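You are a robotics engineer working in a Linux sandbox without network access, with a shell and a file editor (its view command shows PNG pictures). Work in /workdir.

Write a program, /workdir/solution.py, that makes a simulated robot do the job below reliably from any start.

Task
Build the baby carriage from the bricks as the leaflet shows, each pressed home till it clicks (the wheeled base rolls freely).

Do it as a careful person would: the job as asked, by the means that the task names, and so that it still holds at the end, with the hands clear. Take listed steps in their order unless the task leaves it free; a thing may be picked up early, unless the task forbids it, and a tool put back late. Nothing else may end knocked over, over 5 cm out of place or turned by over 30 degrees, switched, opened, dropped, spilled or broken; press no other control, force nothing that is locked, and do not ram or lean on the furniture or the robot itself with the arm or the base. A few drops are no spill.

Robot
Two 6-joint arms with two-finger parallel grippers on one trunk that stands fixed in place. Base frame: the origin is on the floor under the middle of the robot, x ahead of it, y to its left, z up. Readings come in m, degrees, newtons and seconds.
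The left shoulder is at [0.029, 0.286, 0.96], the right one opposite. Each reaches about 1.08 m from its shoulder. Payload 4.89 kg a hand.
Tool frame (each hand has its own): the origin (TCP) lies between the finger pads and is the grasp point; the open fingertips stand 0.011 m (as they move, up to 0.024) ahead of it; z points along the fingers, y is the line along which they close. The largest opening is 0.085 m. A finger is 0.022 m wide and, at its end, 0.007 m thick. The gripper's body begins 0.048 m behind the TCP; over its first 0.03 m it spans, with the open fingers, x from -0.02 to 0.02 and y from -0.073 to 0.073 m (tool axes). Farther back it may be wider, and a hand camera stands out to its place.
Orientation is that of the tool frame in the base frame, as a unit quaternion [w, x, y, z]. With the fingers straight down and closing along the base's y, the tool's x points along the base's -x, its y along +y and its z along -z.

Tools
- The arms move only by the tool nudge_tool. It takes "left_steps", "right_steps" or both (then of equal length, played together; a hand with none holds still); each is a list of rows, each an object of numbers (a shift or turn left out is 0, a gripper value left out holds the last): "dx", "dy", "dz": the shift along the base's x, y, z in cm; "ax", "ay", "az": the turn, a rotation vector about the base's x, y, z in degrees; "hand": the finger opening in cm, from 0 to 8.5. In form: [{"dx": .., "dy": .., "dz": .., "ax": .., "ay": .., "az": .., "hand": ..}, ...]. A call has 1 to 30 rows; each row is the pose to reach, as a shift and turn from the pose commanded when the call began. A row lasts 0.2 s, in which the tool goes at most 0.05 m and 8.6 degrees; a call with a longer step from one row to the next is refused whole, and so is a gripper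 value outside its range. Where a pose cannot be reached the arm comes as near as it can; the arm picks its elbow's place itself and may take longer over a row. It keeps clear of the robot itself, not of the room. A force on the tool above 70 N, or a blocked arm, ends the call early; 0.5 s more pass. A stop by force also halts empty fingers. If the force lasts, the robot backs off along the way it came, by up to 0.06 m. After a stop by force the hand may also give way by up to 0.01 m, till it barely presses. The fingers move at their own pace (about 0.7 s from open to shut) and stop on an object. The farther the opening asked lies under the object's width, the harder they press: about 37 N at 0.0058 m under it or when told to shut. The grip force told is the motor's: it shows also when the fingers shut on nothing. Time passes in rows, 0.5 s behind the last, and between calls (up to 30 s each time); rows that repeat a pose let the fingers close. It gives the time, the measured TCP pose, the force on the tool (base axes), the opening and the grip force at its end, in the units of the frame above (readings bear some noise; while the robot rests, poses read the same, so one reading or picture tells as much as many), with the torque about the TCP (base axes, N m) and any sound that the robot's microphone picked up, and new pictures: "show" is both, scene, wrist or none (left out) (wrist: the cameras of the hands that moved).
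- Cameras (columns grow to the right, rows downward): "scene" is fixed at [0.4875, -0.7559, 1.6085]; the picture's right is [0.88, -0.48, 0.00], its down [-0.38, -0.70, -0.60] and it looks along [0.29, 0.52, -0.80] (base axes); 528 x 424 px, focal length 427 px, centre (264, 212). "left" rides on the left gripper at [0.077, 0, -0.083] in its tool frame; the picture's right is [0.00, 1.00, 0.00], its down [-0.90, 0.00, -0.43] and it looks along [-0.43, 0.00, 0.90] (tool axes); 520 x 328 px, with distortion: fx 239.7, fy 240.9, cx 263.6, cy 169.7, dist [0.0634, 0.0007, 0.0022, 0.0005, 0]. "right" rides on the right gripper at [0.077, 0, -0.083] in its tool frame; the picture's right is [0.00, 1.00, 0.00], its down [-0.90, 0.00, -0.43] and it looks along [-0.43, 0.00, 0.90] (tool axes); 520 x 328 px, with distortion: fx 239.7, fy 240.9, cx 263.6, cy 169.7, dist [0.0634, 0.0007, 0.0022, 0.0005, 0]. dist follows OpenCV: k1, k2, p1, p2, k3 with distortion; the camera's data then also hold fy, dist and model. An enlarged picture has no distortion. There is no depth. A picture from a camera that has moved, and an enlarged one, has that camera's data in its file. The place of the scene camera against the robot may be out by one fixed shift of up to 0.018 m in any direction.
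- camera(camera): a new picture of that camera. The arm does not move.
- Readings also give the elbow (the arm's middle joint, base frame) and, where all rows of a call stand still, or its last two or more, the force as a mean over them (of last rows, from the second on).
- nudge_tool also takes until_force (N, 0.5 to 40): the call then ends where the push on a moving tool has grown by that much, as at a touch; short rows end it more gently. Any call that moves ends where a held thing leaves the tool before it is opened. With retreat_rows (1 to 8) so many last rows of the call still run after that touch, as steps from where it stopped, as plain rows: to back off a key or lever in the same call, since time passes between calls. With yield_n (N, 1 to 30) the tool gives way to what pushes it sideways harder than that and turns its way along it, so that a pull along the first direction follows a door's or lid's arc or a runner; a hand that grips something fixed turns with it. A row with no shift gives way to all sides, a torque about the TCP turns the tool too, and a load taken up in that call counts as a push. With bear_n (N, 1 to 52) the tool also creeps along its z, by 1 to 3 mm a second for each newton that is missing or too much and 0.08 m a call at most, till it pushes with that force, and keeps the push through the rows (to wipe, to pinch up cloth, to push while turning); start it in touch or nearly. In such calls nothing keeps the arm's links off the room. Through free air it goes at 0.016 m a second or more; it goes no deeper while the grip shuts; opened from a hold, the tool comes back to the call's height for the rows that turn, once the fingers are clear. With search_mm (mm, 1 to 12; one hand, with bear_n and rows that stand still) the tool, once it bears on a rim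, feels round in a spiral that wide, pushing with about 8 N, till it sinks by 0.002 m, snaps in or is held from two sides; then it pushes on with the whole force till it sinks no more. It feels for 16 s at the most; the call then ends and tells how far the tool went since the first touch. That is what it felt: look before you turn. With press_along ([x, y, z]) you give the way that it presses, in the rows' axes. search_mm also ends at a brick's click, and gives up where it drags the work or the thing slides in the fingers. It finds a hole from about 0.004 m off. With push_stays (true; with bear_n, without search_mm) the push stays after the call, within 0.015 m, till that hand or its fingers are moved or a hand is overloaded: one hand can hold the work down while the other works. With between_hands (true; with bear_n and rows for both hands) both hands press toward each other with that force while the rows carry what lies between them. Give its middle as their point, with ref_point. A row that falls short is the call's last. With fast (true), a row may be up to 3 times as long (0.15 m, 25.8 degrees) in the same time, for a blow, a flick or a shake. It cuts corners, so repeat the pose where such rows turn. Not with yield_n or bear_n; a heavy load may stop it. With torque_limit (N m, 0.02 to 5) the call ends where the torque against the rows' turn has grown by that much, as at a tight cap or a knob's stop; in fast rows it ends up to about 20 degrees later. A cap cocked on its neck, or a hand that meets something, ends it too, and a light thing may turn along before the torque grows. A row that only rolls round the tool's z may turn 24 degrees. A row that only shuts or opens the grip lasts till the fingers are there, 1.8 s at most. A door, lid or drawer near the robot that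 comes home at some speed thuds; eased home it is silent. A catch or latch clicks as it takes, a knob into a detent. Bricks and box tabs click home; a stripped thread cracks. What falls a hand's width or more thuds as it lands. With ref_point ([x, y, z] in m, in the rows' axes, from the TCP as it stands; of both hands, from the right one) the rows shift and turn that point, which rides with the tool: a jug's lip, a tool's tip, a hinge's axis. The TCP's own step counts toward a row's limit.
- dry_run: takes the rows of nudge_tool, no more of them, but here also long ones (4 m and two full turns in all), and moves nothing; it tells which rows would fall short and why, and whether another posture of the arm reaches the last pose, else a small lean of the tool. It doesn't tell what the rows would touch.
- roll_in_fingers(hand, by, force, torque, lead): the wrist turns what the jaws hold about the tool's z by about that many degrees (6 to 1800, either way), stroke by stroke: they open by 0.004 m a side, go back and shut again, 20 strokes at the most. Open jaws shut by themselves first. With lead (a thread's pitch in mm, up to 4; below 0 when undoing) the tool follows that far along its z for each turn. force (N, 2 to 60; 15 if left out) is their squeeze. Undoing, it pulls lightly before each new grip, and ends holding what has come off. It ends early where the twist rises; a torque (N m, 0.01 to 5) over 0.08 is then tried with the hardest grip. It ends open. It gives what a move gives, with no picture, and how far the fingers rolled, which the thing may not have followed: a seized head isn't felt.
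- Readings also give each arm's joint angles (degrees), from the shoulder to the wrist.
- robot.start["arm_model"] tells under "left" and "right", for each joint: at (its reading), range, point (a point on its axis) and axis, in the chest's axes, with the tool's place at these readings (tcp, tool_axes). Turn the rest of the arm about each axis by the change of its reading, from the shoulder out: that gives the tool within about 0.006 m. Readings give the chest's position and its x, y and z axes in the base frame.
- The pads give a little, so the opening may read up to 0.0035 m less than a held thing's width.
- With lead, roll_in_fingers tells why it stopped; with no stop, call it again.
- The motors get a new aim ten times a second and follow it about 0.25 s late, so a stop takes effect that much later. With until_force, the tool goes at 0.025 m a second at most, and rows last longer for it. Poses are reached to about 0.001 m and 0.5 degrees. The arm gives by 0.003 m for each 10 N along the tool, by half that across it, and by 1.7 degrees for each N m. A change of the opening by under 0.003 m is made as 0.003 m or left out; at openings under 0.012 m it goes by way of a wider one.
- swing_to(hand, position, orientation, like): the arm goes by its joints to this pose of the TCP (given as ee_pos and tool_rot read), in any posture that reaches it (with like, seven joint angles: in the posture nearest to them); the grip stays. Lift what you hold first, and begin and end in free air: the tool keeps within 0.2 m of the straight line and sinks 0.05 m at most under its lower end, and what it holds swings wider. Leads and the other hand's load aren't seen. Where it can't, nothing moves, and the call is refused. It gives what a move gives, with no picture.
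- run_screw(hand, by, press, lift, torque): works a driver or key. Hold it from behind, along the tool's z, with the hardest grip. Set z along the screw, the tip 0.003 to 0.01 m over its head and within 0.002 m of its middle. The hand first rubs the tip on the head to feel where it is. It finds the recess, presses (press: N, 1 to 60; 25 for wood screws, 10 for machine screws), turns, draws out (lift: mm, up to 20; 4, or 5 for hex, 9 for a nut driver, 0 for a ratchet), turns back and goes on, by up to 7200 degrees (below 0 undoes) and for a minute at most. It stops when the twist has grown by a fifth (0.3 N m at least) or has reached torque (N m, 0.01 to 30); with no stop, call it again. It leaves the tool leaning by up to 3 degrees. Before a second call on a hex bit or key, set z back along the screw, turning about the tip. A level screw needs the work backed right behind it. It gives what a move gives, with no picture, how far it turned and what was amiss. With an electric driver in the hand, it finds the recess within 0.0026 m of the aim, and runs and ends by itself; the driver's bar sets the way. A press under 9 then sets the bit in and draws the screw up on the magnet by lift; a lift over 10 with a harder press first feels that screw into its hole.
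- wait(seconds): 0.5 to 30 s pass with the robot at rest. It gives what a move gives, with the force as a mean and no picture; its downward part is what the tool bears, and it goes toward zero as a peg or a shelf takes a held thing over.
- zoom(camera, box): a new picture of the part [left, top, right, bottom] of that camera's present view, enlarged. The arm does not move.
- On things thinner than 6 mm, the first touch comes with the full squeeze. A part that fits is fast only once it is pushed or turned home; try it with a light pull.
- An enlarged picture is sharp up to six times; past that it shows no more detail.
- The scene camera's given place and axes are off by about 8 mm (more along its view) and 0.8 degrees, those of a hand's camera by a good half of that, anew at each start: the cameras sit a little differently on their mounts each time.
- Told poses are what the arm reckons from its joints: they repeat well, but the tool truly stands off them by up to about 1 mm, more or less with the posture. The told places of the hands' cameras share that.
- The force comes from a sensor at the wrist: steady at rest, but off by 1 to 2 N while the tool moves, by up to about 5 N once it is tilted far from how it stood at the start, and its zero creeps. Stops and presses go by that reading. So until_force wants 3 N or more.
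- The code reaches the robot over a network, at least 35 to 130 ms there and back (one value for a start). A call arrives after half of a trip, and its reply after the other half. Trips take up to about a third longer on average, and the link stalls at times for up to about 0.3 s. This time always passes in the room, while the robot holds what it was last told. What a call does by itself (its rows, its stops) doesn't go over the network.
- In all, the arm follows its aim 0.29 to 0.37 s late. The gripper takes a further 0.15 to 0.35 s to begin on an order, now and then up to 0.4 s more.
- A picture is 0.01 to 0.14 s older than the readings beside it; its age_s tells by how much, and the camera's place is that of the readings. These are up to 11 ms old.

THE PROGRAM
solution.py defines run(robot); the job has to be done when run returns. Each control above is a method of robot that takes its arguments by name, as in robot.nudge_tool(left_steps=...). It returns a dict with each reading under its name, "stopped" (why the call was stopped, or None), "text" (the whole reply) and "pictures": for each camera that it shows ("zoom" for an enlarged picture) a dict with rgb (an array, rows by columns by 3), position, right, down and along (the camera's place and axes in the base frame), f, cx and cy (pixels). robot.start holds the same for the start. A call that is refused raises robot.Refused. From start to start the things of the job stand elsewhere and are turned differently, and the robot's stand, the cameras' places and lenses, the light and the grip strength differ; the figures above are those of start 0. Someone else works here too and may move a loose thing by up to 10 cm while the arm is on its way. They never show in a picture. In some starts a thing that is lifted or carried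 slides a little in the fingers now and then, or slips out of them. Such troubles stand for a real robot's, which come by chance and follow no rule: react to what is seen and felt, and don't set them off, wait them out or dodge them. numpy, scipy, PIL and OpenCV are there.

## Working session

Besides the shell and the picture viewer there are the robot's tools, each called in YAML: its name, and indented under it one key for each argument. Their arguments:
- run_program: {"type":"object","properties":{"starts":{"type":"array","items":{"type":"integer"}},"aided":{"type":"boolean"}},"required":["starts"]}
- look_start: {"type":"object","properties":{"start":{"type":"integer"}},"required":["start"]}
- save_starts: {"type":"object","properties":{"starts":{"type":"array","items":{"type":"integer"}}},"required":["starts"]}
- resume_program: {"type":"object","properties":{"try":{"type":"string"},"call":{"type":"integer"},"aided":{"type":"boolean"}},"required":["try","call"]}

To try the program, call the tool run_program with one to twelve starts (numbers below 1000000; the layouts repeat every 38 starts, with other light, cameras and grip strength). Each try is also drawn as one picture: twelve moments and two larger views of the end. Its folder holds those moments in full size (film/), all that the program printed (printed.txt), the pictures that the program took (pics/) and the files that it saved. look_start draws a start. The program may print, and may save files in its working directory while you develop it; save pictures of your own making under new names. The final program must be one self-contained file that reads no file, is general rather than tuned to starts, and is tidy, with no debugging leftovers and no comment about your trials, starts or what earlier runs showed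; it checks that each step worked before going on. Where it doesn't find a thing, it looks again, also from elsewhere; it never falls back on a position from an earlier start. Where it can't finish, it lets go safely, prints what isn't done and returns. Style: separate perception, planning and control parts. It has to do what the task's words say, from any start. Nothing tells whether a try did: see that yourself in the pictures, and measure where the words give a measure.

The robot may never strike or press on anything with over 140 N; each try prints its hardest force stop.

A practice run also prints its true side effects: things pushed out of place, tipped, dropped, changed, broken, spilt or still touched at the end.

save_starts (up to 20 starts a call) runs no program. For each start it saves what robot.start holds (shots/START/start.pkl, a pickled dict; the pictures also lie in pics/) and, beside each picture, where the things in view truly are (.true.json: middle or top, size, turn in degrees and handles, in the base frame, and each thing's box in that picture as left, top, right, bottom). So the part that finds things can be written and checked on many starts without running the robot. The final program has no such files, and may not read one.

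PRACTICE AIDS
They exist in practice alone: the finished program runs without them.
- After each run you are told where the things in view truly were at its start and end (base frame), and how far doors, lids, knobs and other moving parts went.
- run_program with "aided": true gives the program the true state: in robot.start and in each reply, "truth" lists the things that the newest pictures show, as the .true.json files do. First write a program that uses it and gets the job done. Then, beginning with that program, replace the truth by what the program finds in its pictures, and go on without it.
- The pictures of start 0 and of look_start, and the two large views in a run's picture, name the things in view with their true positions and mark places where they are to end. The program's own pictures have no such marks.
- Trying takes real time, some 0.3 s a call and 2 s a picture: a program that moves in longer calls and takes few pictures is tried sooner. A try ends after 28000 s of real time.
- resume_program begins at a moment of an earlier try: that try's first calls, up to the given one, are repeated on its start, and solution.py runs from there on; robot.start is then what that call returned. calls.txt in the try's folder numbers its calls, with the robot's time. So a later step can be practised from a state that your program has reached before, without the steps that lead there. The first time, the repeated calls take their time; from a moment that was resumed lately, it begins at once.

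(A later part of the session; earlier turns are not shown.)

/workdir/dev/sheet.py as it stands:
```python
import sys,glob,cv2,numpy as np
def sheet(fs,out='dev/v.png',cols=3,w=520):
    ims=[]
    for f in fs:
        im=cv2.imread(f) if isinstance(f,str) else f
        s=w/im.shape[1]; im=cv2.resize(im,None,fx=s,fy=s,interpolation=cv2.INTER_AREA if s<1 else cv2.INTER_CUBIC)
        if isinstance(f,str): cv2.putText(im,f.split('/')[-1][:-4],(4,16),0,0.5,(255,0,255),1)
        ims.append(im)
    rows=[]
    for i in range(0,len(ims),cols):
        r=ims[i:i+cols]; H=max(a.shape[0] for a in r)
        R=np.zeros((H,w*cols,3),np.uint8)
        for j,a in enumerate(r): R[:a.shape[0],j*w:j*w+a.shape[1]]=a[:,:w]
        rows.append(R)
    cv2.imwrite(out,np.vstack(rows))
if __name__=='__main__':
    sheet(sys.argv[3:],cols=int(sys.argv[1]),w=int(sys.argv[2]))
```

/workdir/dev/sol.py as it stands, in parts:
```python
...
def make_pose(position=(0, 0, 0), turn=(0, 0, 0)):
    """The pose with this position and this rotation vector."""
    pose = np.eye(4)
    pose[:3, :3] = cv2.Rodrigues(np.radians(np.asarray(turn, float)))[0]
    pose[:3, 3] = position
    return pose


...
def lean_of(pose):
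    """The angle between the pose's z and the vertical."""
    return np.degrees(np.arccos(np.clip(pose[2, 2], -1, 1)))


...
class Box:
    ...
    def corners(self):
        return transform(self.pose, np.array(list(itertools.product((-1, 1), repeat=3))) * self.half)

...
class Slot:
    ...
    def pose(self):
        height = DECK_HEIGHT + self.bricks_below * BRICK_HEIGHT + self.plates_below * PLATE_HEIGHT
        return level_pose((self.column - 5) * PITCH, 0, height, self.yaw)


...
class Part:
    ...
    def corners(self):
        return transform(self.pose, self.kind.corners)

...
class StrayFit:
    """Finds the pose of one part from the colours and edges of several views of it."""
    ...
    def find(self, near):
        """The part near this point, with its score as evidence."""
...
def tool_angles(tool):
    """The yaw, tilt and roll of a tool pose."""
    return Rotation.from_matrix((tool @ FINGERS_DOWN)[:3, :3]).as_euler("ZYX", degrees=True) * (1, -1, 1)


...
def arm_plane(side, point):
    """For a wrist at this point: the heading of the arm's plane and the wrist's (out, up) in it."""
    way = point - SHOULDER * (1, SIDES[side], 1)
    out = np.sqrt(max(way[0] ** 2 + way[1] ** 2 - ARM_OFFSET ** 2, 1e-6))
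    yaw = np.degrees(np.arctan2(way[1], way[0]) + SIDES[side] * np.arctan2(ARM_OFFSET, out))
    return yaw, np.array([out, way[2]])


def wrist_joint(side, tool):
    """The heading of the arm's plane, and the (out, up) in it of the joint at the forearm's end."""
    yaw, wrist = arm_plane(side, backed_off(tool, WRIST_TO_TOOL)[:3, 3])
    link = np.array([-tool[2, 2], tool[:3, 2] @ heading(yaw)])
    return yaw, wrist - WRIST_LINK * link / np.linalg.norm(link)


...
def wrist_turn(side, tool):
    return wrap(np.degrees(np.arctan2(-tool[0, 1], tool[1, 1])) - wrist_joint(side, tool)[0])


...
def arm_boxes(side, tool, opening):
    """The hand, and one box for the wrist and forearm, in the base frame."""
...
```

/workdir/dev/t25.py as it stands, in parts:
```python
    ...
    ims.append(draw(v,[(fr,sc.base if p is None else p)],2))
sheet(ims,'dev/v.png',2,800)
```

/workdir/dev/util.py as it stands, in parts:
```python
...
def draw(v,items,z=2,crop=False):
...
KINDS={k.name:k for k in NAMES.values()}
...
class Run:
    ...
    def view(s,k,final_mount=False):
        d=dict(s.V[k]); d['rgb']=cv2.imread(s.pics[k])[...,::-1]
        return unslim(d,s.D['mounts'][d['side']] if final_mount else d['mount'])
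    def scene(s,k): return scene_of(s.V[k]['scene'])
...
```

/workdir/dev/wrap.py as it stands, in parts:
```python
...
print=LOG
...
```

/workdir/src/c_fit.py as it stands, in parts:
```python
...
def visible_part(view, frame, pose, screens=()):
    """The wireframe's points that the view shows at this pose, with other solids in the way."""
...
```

```bash
cd /workdir && grep -B3 -A2 "245 N (" runs/021_start74/moves.txt | cut -c1-200; ls runs/021_start74/film/ | head -20; tail -n2 runs/021_start73/log.txt runs/021_start73/calls.txt 2>/dev/null| cut -c1-200; python3 - <<'E'
import sys; sys.path.insert(0,'/workdir/dev')
from util import *
R=Run('021_start74')
for k in (98,99): print(k,R.V[k]['call'],R.V[k]['tool'][:3,3],tool_angles(R.V[k]['tool']))
print(R.scene(98).base[:3,3], [(p.kind.name,p.pose[:2,3]) for p in R.scene(98).loose])
E
```

```text
 710.2 #392 l 1 [0. 0. 0. 0. 0. 0. 0.]  [0.6701, 0.1558, 0.7702] F [0.3, 0.9, 0.2] w 0.0316 27.8 
 711.4 #393 l 2 [ 0.  0.  4. -0. -0.  0.]  [0.6701, 0.1558, 0.8095] F [-0.8, 0.7, -0.5] w 0.0316 27.9 
 715.4 #394 l 16 [ -0.05  -0.04   1.94  69.01  -3.49 -62.59]  [0.6699, 0.1553, 0.83] F [-2.5, -1.1, 3.5] w 0.0316 27.9 
 718.6 #395 l 1 [0.  0.  0.  0.  0.  0.  8.5]  [0.7568, 0.1674, 0.8558] F [39.0, -1.1, -10.3] w 0.078 0.1 ['stops so far: 1, the hardest at 245 N', 'stopped in row 1 (left hand): the force on the tool
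 720.8 #396 l 1 [0.  0.  0.  0.  0.  0.  8.5]  [0.7642, 0.1718, 0.8631] F [-3.8, -0.3, 4.4] w 0.0852 0.2 ['stops so far: 1, the hardest at 245 N']
 721.8 #397 l 2 [ 0.  0.  3. -0. -0.  0.]  [0.7642, 0.1718, 0.8631] F [-3.7, -0.2, 4.4] w 0.0852 0.1 ["left hand out of reach, approached as far as the arm can: row 1 (row 1: the arm would meet the ro
00_0s.png
01_26s.png
02_62s.png
03_107s.png
04_151s.png
05_192s.png
06_273s.png
07_341s.png
08_473s.png
09_588s.png
10_781s.png
11_839s.png
==> runs/021_start73/log.txt <==
 640.0 #348 v96 NOSPOT blue 2x4 brick
 681.9 #372 v104 STRAY red_2x2_brick 100 105 0.8044792110854331 -0.15143746156956175 0.7496499999999999

==> runs/021_start73/calls.txt <==
371 681.9 s nudge_tool
372 682.1 s zoom
98 387 [0.67  0.156 0.845] [-39.153   0.115  -0.324]
99 399 [0.671 0.162 0.922] [-10.214  -0.416  -0.497]
[ 0.721 -0.08   0.74 ] [('red 2x2 brick', array([0.906, 0.104])), ('pink 2x2 plate', array([ 0.624, -0.237])), ('green 2x2 slope', array([ 0.732, -0.456])), ('black 2x4 brick', array([0.99 , 0.044])), ('green 2x3 brick', array([0.671, 0.156]))]
```

```bash
cd /workdir && grep "#397 \|#398 \|#395 " runs/021_start74/moves.txt | cut -c60-700; python3 - <<'E'
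import sys; sys.path.insert(0,'/workdir/dev')
from util import *
R=Run('021_start74')
T=R.V[98]['tool'].copy(); T=make_pose(turn=(69.01,-3.49,-62.59))@T; T[:3,3]=(0.6699,0.1553,0.83)
print(tool_angles(T),T[:3,2],arm_plane('left',T[:3,3]),wrist_joint('left',T),wrist_turn('left',T))
print([round(b.corners()[:,2].min(),3) for b in arm_boxes('left',T,0.085)])
E
```

```text
674, 0.8558] F [39.0, -1.1, -10.3] w 0.078 0.1 ['stops so far: 1, the hardest at 245 N', 'stopped in row 1 (left hand): the force on the tool passed its limit at 245 N (the readings are from after the']
 0.8631] F [-3.7, -0.2, 4.4] w 0.0852 0.1 ["left hand out of reach, approached as far as the arm can: row 1 (row 1: the arm would meet the robot's body; s", 'stops so far: 1, the hardest at 245 N']
   8.5 ]  [0.6711, 0.1615, 0.9222] F [0.3, 1.1, -1.0] w 0.0848 0.1 ['stops so far: 1, the hardest at 245 N']
[-90.084 -59.386  33.82 ] [ 0.558  0.714 -0.423] (np.float64(-11.833792107747168), array([ 0.651, -0.13 ])) (np.float64(-30.675379903249436), array([ 0.535, -0.054])) -89.37466507899487
[np.float64(0.828), np.float64(0.802), np.float64(0.834), np.float64(0.804), np.float64(0.84), np.float64(0.806), np.float64(0.833), np.float64(0.811), np.float64(0.805), np.float64(0.894), np.float64(0.825), np.float64(0.846)]
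```

```bash
cd /workdir && cat > dev/t27.py <<'E'
from util import *
import re
ims=[]
for d in sorted(glob.glob(f'/workdir/runs/{sys.argv[1]}*')):
    try: R=Run(d.split('/')[-1])
    except Exception: continue
    for l in open(d+'/log.txt'):
        if 'NOSPOT' in l: print(d[-2:],l.strip())
        if 'STRAY' not in l: continue
        w=l.split('STRAY')[1].split(); kind=KINDS[w[0].replace('_',' ')]; k1,k2=int(w[1]),int(w[2]); spot=np.array(w[3:6],float)
        views=[R.view(k) for k in range(k1,k2)]; sc=R.scene(k1)
        t=time.time(); f=StrayFit(views,kind,sc).find(spot)
        low=f.corners[:,2].min()-sc.table
        print(len(ims),d[-2:],kind.name,len(views),'score %.2f lean %.0f low %.1f  %.1fs'%(f.evidence,lean_of(f.pose),low*1000,time.time()-t))
        v=views[len(views)//2]; fr=visible_part(v,kind.wireframe,f.pose)
        im=draw(v,[(fr,f.pose)],2,True) if len(fr.points) else draw(v,[],1)
        im=cv2.resize(im,(300,300)); cv2.putText(im,str(len(ims)),(5,25),0,0.8,(255,255,255),2); ims.append(im)
sheet(ims,'dev/v.png',7,230)
E
python3 dev/t27.py 021; grep -c UPRIGHT runs/021*/log.txt
```

```text
0 72 light blue 2x2 brick 5 score 0.29 lean 90 low -0.1  3.7s
1 72 green 2x4 brick 5 score 0.33 lean 180 low 0.3  4.0s
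72 704.3 #395 v123 NOSPOT light blue 2x2 brick
2 72 green 2x3 slope 5 score 0.18 lean 179 low -0.2  3.2s
3 72 red 2x2 brick 4 score 0.40 lean 90 low -0.1  2.8s
4 74 red 2x2 brick 5 score 0.35 lean 90 low -0.3  3.7s
5 74 green 2x3 slope 5 score 0.33 lean 134 low -0.2  3.5s
6 74 green 2x4 brick 5 score -0.02 lean 122 low -0.9  3.8s
7 74 green 2x3 brick 5 score 0.34 lean 90 low 0.4  4.0s
8 74 red 2x2 brick 2 score 0.36 lean 90 low 0.4  1.5s
9 76 light blue 2x2 brick 5 score 0.36 lean 90 low 0.3  3.6s
76 417.4 #253 v67 NOSPOT yellow 2x4 brick
76 498.2 #297 v76 NOSPOT green 2x3 brick
10 76 blue 2x4 brick 5 score 0.27 lean 179 low -0.1  4.1s
11 76 red 2x2 brick 5 score 0.41 lean 18 low 47.2  3.9s
12 76 green 2x2 slope 5 score 0.35 lean 91 low 0.5  4.0s
77 381.7 #214 v55 NOSPOT red 2x2 brick
77 411.5 #229 v58 NOSPOT red 2x2 brick
13 77 yellow 2x4 brick 5 score 0.33 lean 137 low 0.1  3.9s
14 77 blue 2x4 brick 5 score 0.45 lean 2 low 60.8  3.8s
15 77 light blue 2x2 brick 5 score 0.35 lean 89 low -0.2  3.9s
16 77 pink 2x2 plate 5 score 0.36 lean 179 low -0.6  3.4s
77 696.1 #373 v99 NOSPOT light blue 2x2 brick
17 77 green 2x4 brick 5 score 0.33 lean 134 low -0.4  4.3s
runs/021_start72/log.txt:8
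runs/021_start73/log.txt:5
runs/021_start74/log.txt:3
runs/021_start75/log.txt:4
runs/021_start76/log.txt:7
runs/021_start77/log.txt:5
```

View /workdir/dev/v.png

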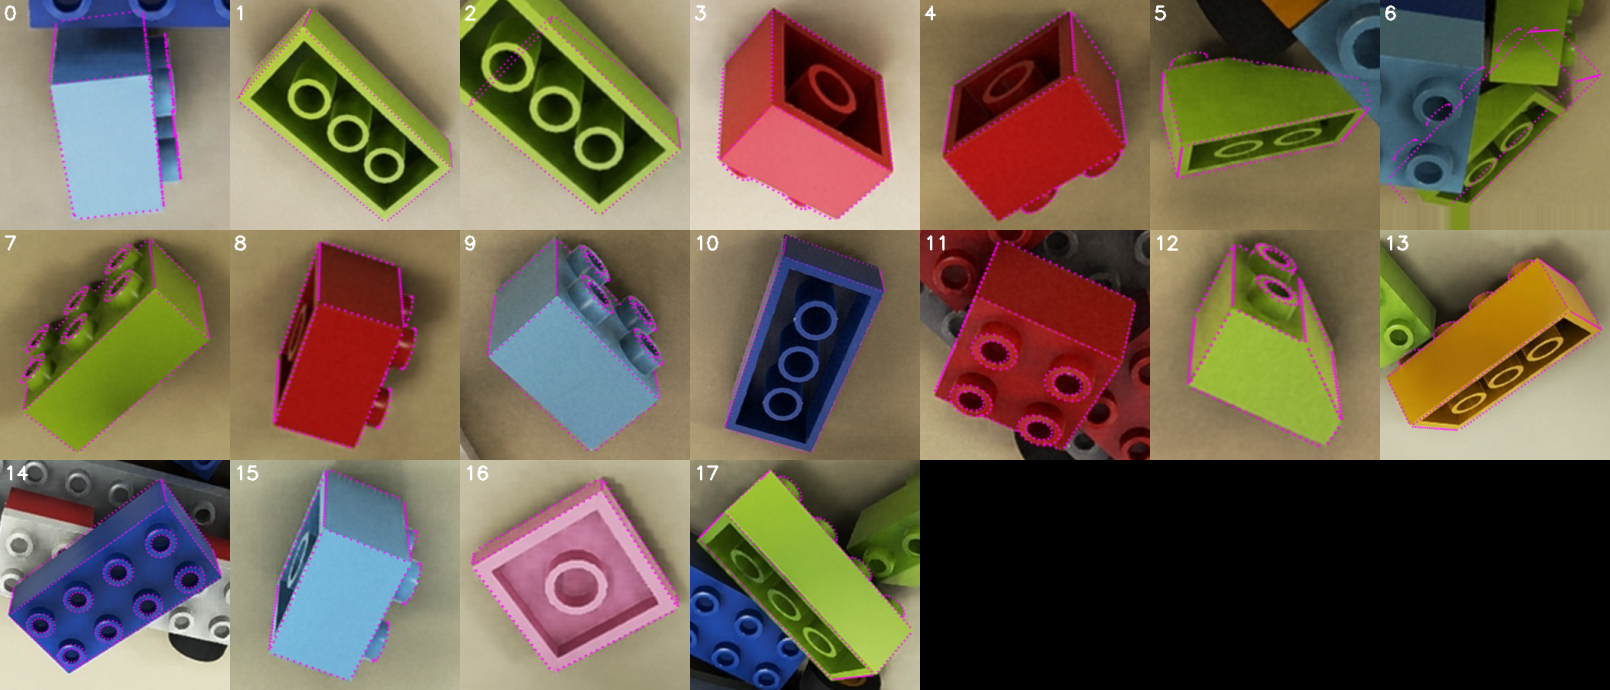

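```bash
cd /workdir && wc -l src/*.py dev/*.py && cat src/a_head.py src/b_model.py
```

```text
   148 src/a_head.py
   250 src/b_model.py
   214 src/c_fit.py
   398 src/d_find.py
   132 src/d_stray.py
    85 src/e_reach.py
   373 src/f_plan.py
    99 src/g_arm.py
   439 src/h_job.py
     7 dev/build.py
    20 dev/e1.py
    28 dev/e10.py
    44 dev/e11.py
    23 dev/e2.py
    15 dev/e3.py
    40 dev/e4.py
    38 dev/e5.py
    22 dev/e6.py
    36 dev/e7.py
    11 dev/e8.py
    15 dev/e9.py
     5 dev/ed.py
    30 dev/explib.py
    17 dev/mosaic.py
    14 dev/rep.py
    17 dev/sheet.py
     6 dev/show.py
  2138 dev/sol.py
    15 dev/t1.py
     9 dev/t10.py
    14 dev/t11.py
     9 dev/t12.py
    31 dev/t2.py
    12 dev/t20.py
    19 dev/t21.py
    15 dev/t22.py
    17 dev/t23.py
    23 dev/t24.py
    15 dev/t25.py
    24 dev/t26.py
    18 dev/t27.py
    31 dev/t3.py
    16 dev/t4.py
    17 dev/t5.py
     5 dev/t6.py
    36 dev/t7.py
    13 dev/t8.py
    30 dev/t9.py
    13 dev/tab.py
    28 dev/top.py
    47 dev/util.py
    16 dev/v1.py
    18 dev/v3.py
    62 dev/wrap.py
  5217 total
"""Builds the brick baby carriage of the leaflet with a two-armed robot.

The file has five parts: geometry, the model (parts, leaflet, hand), perception,
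planning and control.  Lengths are in metres, angles in degrees, and a pose is a
4 x 4 matrix.  A part's own frame has its origin in the middle of its underside,
x along its length and z up through its studs.
"""
import contextlib
import functools
import itertools
from dataclasses import dataclass

import cv2
import numpy as np
from scipy.optimize import least_squares
from scipy.spatial import ConvexHull
from scipy.spatial.transform import Rotation

# =============================================================================
# Geometry
# =============================================================================

MM = 0.001


def make_pose(position=(0, 0, 0), turn=(0, 0, 0)):
    """The pose with this position and this rotation vector."""
    pose = np.eye(4)
    pose[:3, :3] = cv2.Rodrigues(np.radians(np.asarray(turn, float)))[0]
    pose[:3, 3] = position
    return pose


def level_pose(x, y, z, yaw=0.0):
    return make_pose((x, y, z), (0, 0, yaw))


def shifted(pose, shift):
    moved = pose.copy()
    moved[:3, 3] += shift
    return moved


def inverse(pose):
    result = np.eye(4)
    result[:3, :3] = pose[:3, :3].T
    result[:3, 3] = -pose[:3, :3].T @ pose[:3, 3]
    return result


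def transform(pose, points):
    return np.asarray(points) @ pose[:3, :3].T + pose[:3, 3]


def turn_of(pose):
    return Rotation.from_matrix(pose[:3, :3]).as_rotvec(degrees=True)


def yaw_of(pose):
    return np.degrees(np.arctan2(pose[1, 0], pose[0, 0]))


def lean_of(pose):
    """The angle between the pose's z and the vertical."""
    return np.degrees(np.arccos(np.clip(pose[2, 2], -1, 1)))


def wrap(angle, period=360.0):
    return (angle + period / 2) % period - period / 2


def heading(yaw):
    return np.array([np.cos(np.radians(yaw)), np.sin(np.radians(yaw)), 0.0])


def flat_distance(a, b):
    return float(np.hypot(*(a[:2, 3] - b[:2, 3])))


def span(limit, step):
    """Evenly spaced values from -limit to limit, zero among them."""
    count = int(round(limit / step))
    return np.arange(-count, count + 1) * step


@dataclass(frozen=True)
class Box:
    pose: np.ndarray
    half: np.ndarray

    @staticmethod
    def between(low, high):
        low, high = np.minimum(low, high), np.maximum(low, high)
        return Box(make_pose((low + high) / 2), (high - low) / 2)

    def moved(self, pose):
        return Box(pose @ self.pose, self.half)

    def grown(self, margin):
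        return Box(self.pose, self.half + margin)

    def corners(self):
        return transform(self.pose, np.array(list(itertools.product((-1, 1), repeat=3))) * self.half)

    def planes(self):
        """Rows (normal, offset) with normal . point <= offset inside the box."""
        normals = np.vstack([self.pose[:3, :3].T, -self.pose[:3, :3].T])
        return np.c_[normals, normals @ self.pose[:3, 3] + np.tile(self.half, 2)]


def box_gaps(first, second):
    """For each pair of boxes from the two lists, the widest gap along a separating axis."""
    axes_a = np.array([box.pose[:3, :3].T for box in first])[:, None]
    axes_b = np.array([box.pose[:3, :3].T for box in second])[None]
    axes_a, axes_b = np.broadcast_arrays(axes_a, axes_b)
    crosses = np.cross(axes_a[:, :, :, None], axes_b[:, :, None]).reshape(len(first), len(second), 9, 3)
    crosses /= np.maximum(np.linalg.norm(crosses, axis=-1, keepdims=True), 1e-6)
    axes = np.concatenate([axes_a, axes_b, crosses], axis=2)
    apart = np.array([box.pose[:3, 3] for box in first])[:, None] - [box.pose[:3, 3] for box in second]
    half_a = np.array([box.half for box in first])[:, None, None]
    half_b = np.array([box.half for box in second])[None, :, None]
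    gaps = (np.abs(axes @ apart[..., None])[..., 0]
            - (np.abs(axes @ axes_a.swapaxes(-1, -2)) * half_a).sum(-1)
            - (np.abs(axes @ axes_b.swapaxes(-1, -2)) * half_b).sum(-1))
    return np.where(np.linalg.norm(axes, axis=-1) > 0.5, gaps, -np.inf).max(-1)


def clearance(first, second):
    return float(box_gaps(first, second).min()) if first and second else np.inf


def moved_planes(pose, planes):
    normals = planes[:, :3] @ pose[:3, :3].T
    return np.c_[normals, planes[:, 3] + normals @ pose[:3, 3]]


def hidden(points, eye, solids):
    """Which points have one of the convex solids between them and the eye."""
    covered = np.zeros(len(points), bool)
    for planes in solids:
        at_point = points @ planes[:, :3].T - planes[:, 3] + 0.2 * MM
        at_eye = planes[:, :3] @ eye - planes[:, 3] + 0.2 * MM
        crossing = at_point / (at_point - at_eye + 1e-12)
        enter = np.where(at_point > 0, np.where(at_eye > 0, 2.0, crossing), 0.0).max(1)
        leave = np.where((at_point <= 0) & (at_eye > 0), crossing, 1.0).min(1)
        covered |= enter < leave
    return covered


# =============================================================================
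# The model: parts, leaflet and hand
# =============================================================================

PITCH = 16 * MM
PLAY = 0.5 * MM
BRICK_HEIGHT = 19.2 * MM
PLATE_HEIGHT = 6.4 * MM
SLOPE_LIP = 7.2 * MM
STUD_HEIGHT = 4.2 * MM
STUD_RADIUS = 4.62 * MM
HOLE_RADIUS = 2.9 * MM
DECK_HEIGHT = 32 * MM
DECK_THICKNESS = 9.6 * MM
WHEEL_RADIUS = 14.5 * MM
WHEEL_BASE = 131 * MM
WHEEL_SPAN = (34 * MM, 45 * MM)
EDGE_SPACING = 1.5 * MM
WORK_AREA = (0.5, 1.15, 0.85)


@dataclass(frozen=True)
class Wireframe:
    """Points on the edges of a thing, the edges' directions there, and the solids that hide some."""
    points: np.ndarray
    tangents: np.ndarray
    on_stud: np.ndarray
    solids: tuple = ()

    def moved(self, pose):
        return Wireframe(transform(pose, self.points), self.tangents @ pose[:3, :3].T, self.on_stud,
                         tuple(moved_planes(pose, planes) for planes in self.solids))

    def only(self, chosen):
        return Wireframe(self.points[chosen], self.tangents[chosen], self.on_stud[chosen], self.solids)

    @staticmethod
    def joined(frames):
        return Wireframe(np.vstack([frame.points for frame in frames]),
                         np.vstack([frame.tangents for frame in frames]),
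                         np.hstack([frame.on_stud for frame in frames]),
                         tuple(planes for frame in frames for planes in frame.solids))

    @staticmethod
    def line(start, end, spacing=EDGE_SPACING):
        start, end = np.asarray(start, float), np.asarray(end, float)
        length = np.linalg.norm(end - start)
        count = max(2, int(length / spacing))
        share = (np.arange(count)[:, None] + 1) / (count + 1)
        return Wireframe(start + share * (end - start), np.tile((end - start) / length, (count, 1)),
                         np.zeros(count, bool))

    @staticmethod
    def circle(centre, radius, on_stud=False):
        """A level circle."""
        count = 4 * int(np.ceil(np.pi * radius / 2 / EDGE_SPACING))
        angle = 2 * np.pi * np.arange(count) / count
        outward = np.c_[np.cos(angle), np.sin(angle), np.zeros(count)]
        return Wireframe(centre + radius * outward, np.cross((0, 0, 1), outward), np.full(count, on_stud))

    @staticmethod
    def cylinder(foot, radius, height, sides):
        """The top rim and the solid of an upright cylinder."""
        angle = 2 * np.pi * np.arange(sides) / sides
        normals = np.c_[np.cos(angle), np.sin(angle), np.zeros(sides)]
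        inner = radius * np.cos(np.pi / sides)
        planes = np.vstack([np.c_[normals, normals @ foot + inner],
                            (0, 0, 1, foot[2] + height), (0, 0, -1, -foot[2])])
        rim = Wireframe.circle(foot + (0, 0, height), radius)
        return Wireframe(rim.points, rim.tangents, rim.on_stud, (planes,))

    @staticmethod
    def prism(profile, half_width):
        """A solid with this anticlockwise (x, z) profile, drawn out along y."""
        lines, planes = [], [(0, 1, 0, half_width), (0, -1, 0, half_width)]
        for (x0, z0), (x1, z1) in zip(profile, profile[1:] + profile[:1]):
            lines.append(Wireframe.line((x0, -half_width, z0), (x0, half_width, z0)))
            lines += [Wireframe.line((x0, y, z0), (x1, y, z1)) for y in (-half_width, half_width)]
            normal = np.array([z1 - z0, 0, x0 - x1]) / np.hypot(x1 - x0, z1 - z0)
            planes.append((*normal, normal @ (x0, 0, z0)))
        edges = Wireframe.joined(lines)
        return Wireframe(edges.points, edges.tangents, edges.on_stud, (np.array(planes),))

    @staticmethod
    def stud(foot):
        outside = Wireframe.cylinder(foot, STUD_RADIUS, STUD_HEIGHT, 8)
        both = Wireframe.joined([outside, Wireframe.circle(foot + (0, 0, STUD_HEIGHT), HOLE_RADIUS)])
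        return Wireframe(both.points, both.tangents, ~both.on_stud, both.solids)


class Kind:
    """A sort of part.  A slope has its studs at the -x end and falls toward +x."""

    def __init__(self, name, colour, columns, height=BRICK_HEIGHT, form="block"):
        self.name, self.colour, self.height, self.form = name, colour, height, form
        rows = 4 if form == "base" else 2
        self.length, self.width = columns * PITCH - PLAY, rows * PITCH - PLAY
        self.symmetry = 360 if form == "slope" else 90 if columns == rows else 180
        self.tip_height = 16 * MM if form == "base" else 1.2 * MM if height < BRICK_HEIGHT else 6.5 * MM
        self.studs = np.array([((column + 0.5 - columns / 2) * PITCH, (row + 0.5 - rows / 2) * PITCH, height)
                               for column in range(1 if form == "slope" else columns) for row in range(rows)])
        self.body = self._body()
        self.wireframe = Wireframe.joined([self.body] + [Wireframe.stud(foot) for foot in self.studs])
        self.boxes = self._boxes()
        self.corners = self.wireframe.points[ConvexHull(self.wireframe.points).vertices]

    def _body(self):
        end = self.length / 2
        if self.form == "round":
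            return Wireframe.joined([Wireframe.cylinder(np.zeros(3), end, self.height, 24),
                                     Wireframe.circle(np.zeros(3), end)])
        low = self.height - DECK_THICKNESS if self.form == "base" else 0.0
        front = [(end, SLOPE_LIP), (PITCH - end, self.height)] if self.form == "slope" else [(end, self.height)]
        return Wireframe.prism([(-end, low), (end, low), *front, (-end, self.height)], self.width / 2)

    def _boxes(self):
        end, side = self.length / 2, self.width / 2
        boxes = [Box.between(np.array([-end, -side, 0]), np.array([end, side, self.height + STUD_HEIGHT]))]
        if self.form == "base":
            for x, y in itertools.product((-1, 1), repeat=2):
                boxes.append(Box.between(np.array([x * WHEEL_BASE / 2 - WHEEL_RADIUS, y * WHEEL_SPAN[0], 0]),
                                         np.array([x * WHEEL_BASE / 2 + WHEEL_RADIUS, y * WHEEL_SPAN[1],
                                                   2 * WHEEL_RADIUS])))
        return boxes

    @property
    def middle(self):
        return np.array([0, 0, self.height / 2])


BASE = Kind("wheeled base", "grey", 10, DECK_HEIGHT, "base")
WHEELS = np.array([(x * WHEEL_BASE / 2, y * WHEEL_SPAN[1], 0) for x in (-1, 1) for y in (-1, 1)])
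ORANGE = Kind("orange round brick", "orange", 2, form="round")
RED = Kind("red 2x2 brick", "red", 2)
WHITE = Kind("white 2x6 plate", "white", 6, PLATE_HEIGHT)
BLUE = Kind("blue 2x4 brick", "blue", 4)
SKY = Kind("light blue 2x2 brick", "sky", 2)
YELLOW = Kind("yellow 2x4 brick", "yellow", 4)
PINK = Kind("pink 2x2 plate", "pink", 2, PLATE_HEIGHT)
GREEN_4 = Kind("green 2x4 brick", "green", 4)
GREEN_3 = Kind("green 2x3 brick", "green", 3)
SLOPE_2 = Kind("green 2x2 slope", "green", 2, form="slope")
SLOPE_3 = Kind("green 2x3 slope", "green", 3, form="slope")
BLACK = Kind("black 2x4 brick", "black", 4)


@dataclass(frozen=True)
class Slot:
    """Where the leaflet puts a part: its middle lies `column` studs from the handle's end of the base."""
    step: int
    kind: Kind
    column: float
    bricks_below: int
    plates_below: int
    yaw: float = 0.0

    @property
    def inward(self):
        """How far toward the carriage's middle the part is pressed, so that the push falls on its support."""
        return 4 * MM if abs(self.column - 5) > 2.2 else 0.0

    def abuts(self, other):
        level = (self.bricks_below, self.plates_below) == (other.bricks_below, other.plates_below)
        return level and abs(self.column - other.column) * PITCH < (self.kind.length + other.kind.length) / 2 + 2 * MM

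    @property
    def pose(self):
        height = DECK_HEIGHT + self.bricks_below * BRICK_HEIGHT + self.plates_below * PLATE_HEIGHT
        return level_pose((self.column - 5) * PITCH, 0, height, self.yaw)


LEAFLET_STEPS = (
    Slot(2, ORANGE, 1, 0, 0), Slot(2, RED, 4, 0, 0), Slot(2, RED, 8, 0, 0),
    Slot(3, WHITE, 6, 1, 0),
    Slot(4, BLUE, 4, 1, 1), Slot(4, BLUE, 8, 1, 1),
    Slot(5, YELLOW, 6, 2, 1), Slot(5, SKY, 3, 2, 1), Slot(5, SKY, 9, 2, 1),
    Slot(6, PINK, 5, 3, 1), Slot(6, RED, 3, 3, 1), Slot(6, GREEN_4, 8, 3, 1),
    Slot(7, GREEN_3, 6.5, 4, 1), Slot(7, SLOPE_2, 9, 4, 1), Slot(7, RED, 2, 4, 1),
    Slot(8, SLOPE_3, 7.5, 5, 1), Slot(8, BLACK, 2, 5, 1, yaw=90),
)


def studs_under(slot):
    """How many studs go into the part of this slot."""
    feet = np.vstack([BASE.studs] + [transform(other.pose, other.kind.studs) for other in LEAFLET_STEPS])
    local = np.abs(transform(inverse(slot.pose), feet))
    return int((local < (slot.kind.length / 2, slot.kind.width / 2, 1 * MM)).all(1).sum())


@functools.cache
def carriage_wireframe(slots):
    """The base with the parts of these slots on it, without the studs that they cover."""
    members = [(BASE, np.eye(4))] + [(slot.kind, slot.pose) for slot in slots]
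    bodies = [kind.body.moved(pose) for kind, pose in members]
    feet = np.vstack([transform(pose, kind.studs) for kind, pose in members])
    solids = [planes for body in bodies for planes in body.solids]
    bare = [foot for foot in feet
            if not any((planes[:, :3] @ (foot + (0, 0, 2 * MM)) < planes[:, 3]).all() for planes in solids)]
    return Wireframe.joined(bodies + [Wireframe.stud(foot) for foot in bare])


def carriage_boxes(base, slots):
    return [box.moved(base) for box in BASE.boxes] + [slot.kind.boxes[0].moved(base @ slot.pose) for slot in slots]


# The leaflet is a card on a wedge.  Its frame is at the middle of its foot, with x pointing behind it.
CARD_WIDTH, CARD_HEIGHT, CARD_MARGIN = 0.42, 0.297, 8.4 * MM
CARD = make_pose((0, 0, 2 * MM), (0, 30, 0))
LEAFLET_BOX = Box.between(np.array([0, -CARD_WIDTH / 2, -0.01]),
                          np.array([0.14, CARD_WIDTH / 2, CARD_HEIGHT])).moved(CARD)
LEAFLET_CORNERS = np.array([(x, y, z) for y in (-CARD_WIDTH / 2, CARD_WIDTH / 2)
                            for x, z in ((0, 0), (0.15, 0), (0.15, 0.26))])


def leaflet_wireframe():
    """The foot and the lower sides of the card and of the frame printed on it."""
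    lines = []
    for margin in (0, CARD_MARGIN):
        side = CARD_WIDTH / 2 - margin
        corners = [(0, -side, CARD_HEIGHT / 2), (0, -side, margin), (0, side, margin), (0, side, CARD_HEIGHT / 2)]
        lines += [Wireframe.line(start, end, 8 * MM) for start, end in zip(corners, corners[1:])]
    return Wireframe.joined(lines).moved(CARD)


FULL_OPENING = 85 * MM
CAMERA_PLACE = np.array([0.077, 0.0, -0.083])
CAMERA = make_pose(CAMERA_PLACE, (0, -25.4, 0)) @ make_pose(turn=(0, 0, 90))
CLEAR_SIGHT = np.array([-0.28, 0.0, 0.96])


def fingertip(opening):
    """How far the fingertips stand ahead of the grasp point."""
    return float(np.interp(opening / MM, (20, 32, 45, 55, 70, 85), (24.2, 23.8, 22.1, 19.9, 16.4, 11.1))) * MM


@functools.lru_cache(64)
def hand_boxes(opening):
    """The hand in the tool frame: the two pads first, then fingers, knuckles, body, camera and wrist."""
    inner, tip = opening / 2 / MM, fingertip(opening) / MM
    pairs = [((-11, inner, tip - 38), (11, inner + 7.5, tip)),
             ((-9, inner + 7, tip - 40), (9, inner + 13.5, tip - 5)),
             ((-15, inner - 2, tip - 58), (15, inner + 35, tip - 37)),
             ((-20, 0, -95), (20, min(76, inner + 49), tip - 58))]
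    spans = [((low[0], side * low[1], low[2]), (high[0], side * high[1], high[2]))
             for low, high in pairs for side in (1, -1)]
    spans += [((-56, -42, -150), (40, 42, -82)), ((40, -18, -120), (100, 18, -82)),
              ((-60, -60, -300), (60, 60, -150))]
    return [Box.between(np.array(low) * MM, np.array(high) * MM) for low, high in spans]
```

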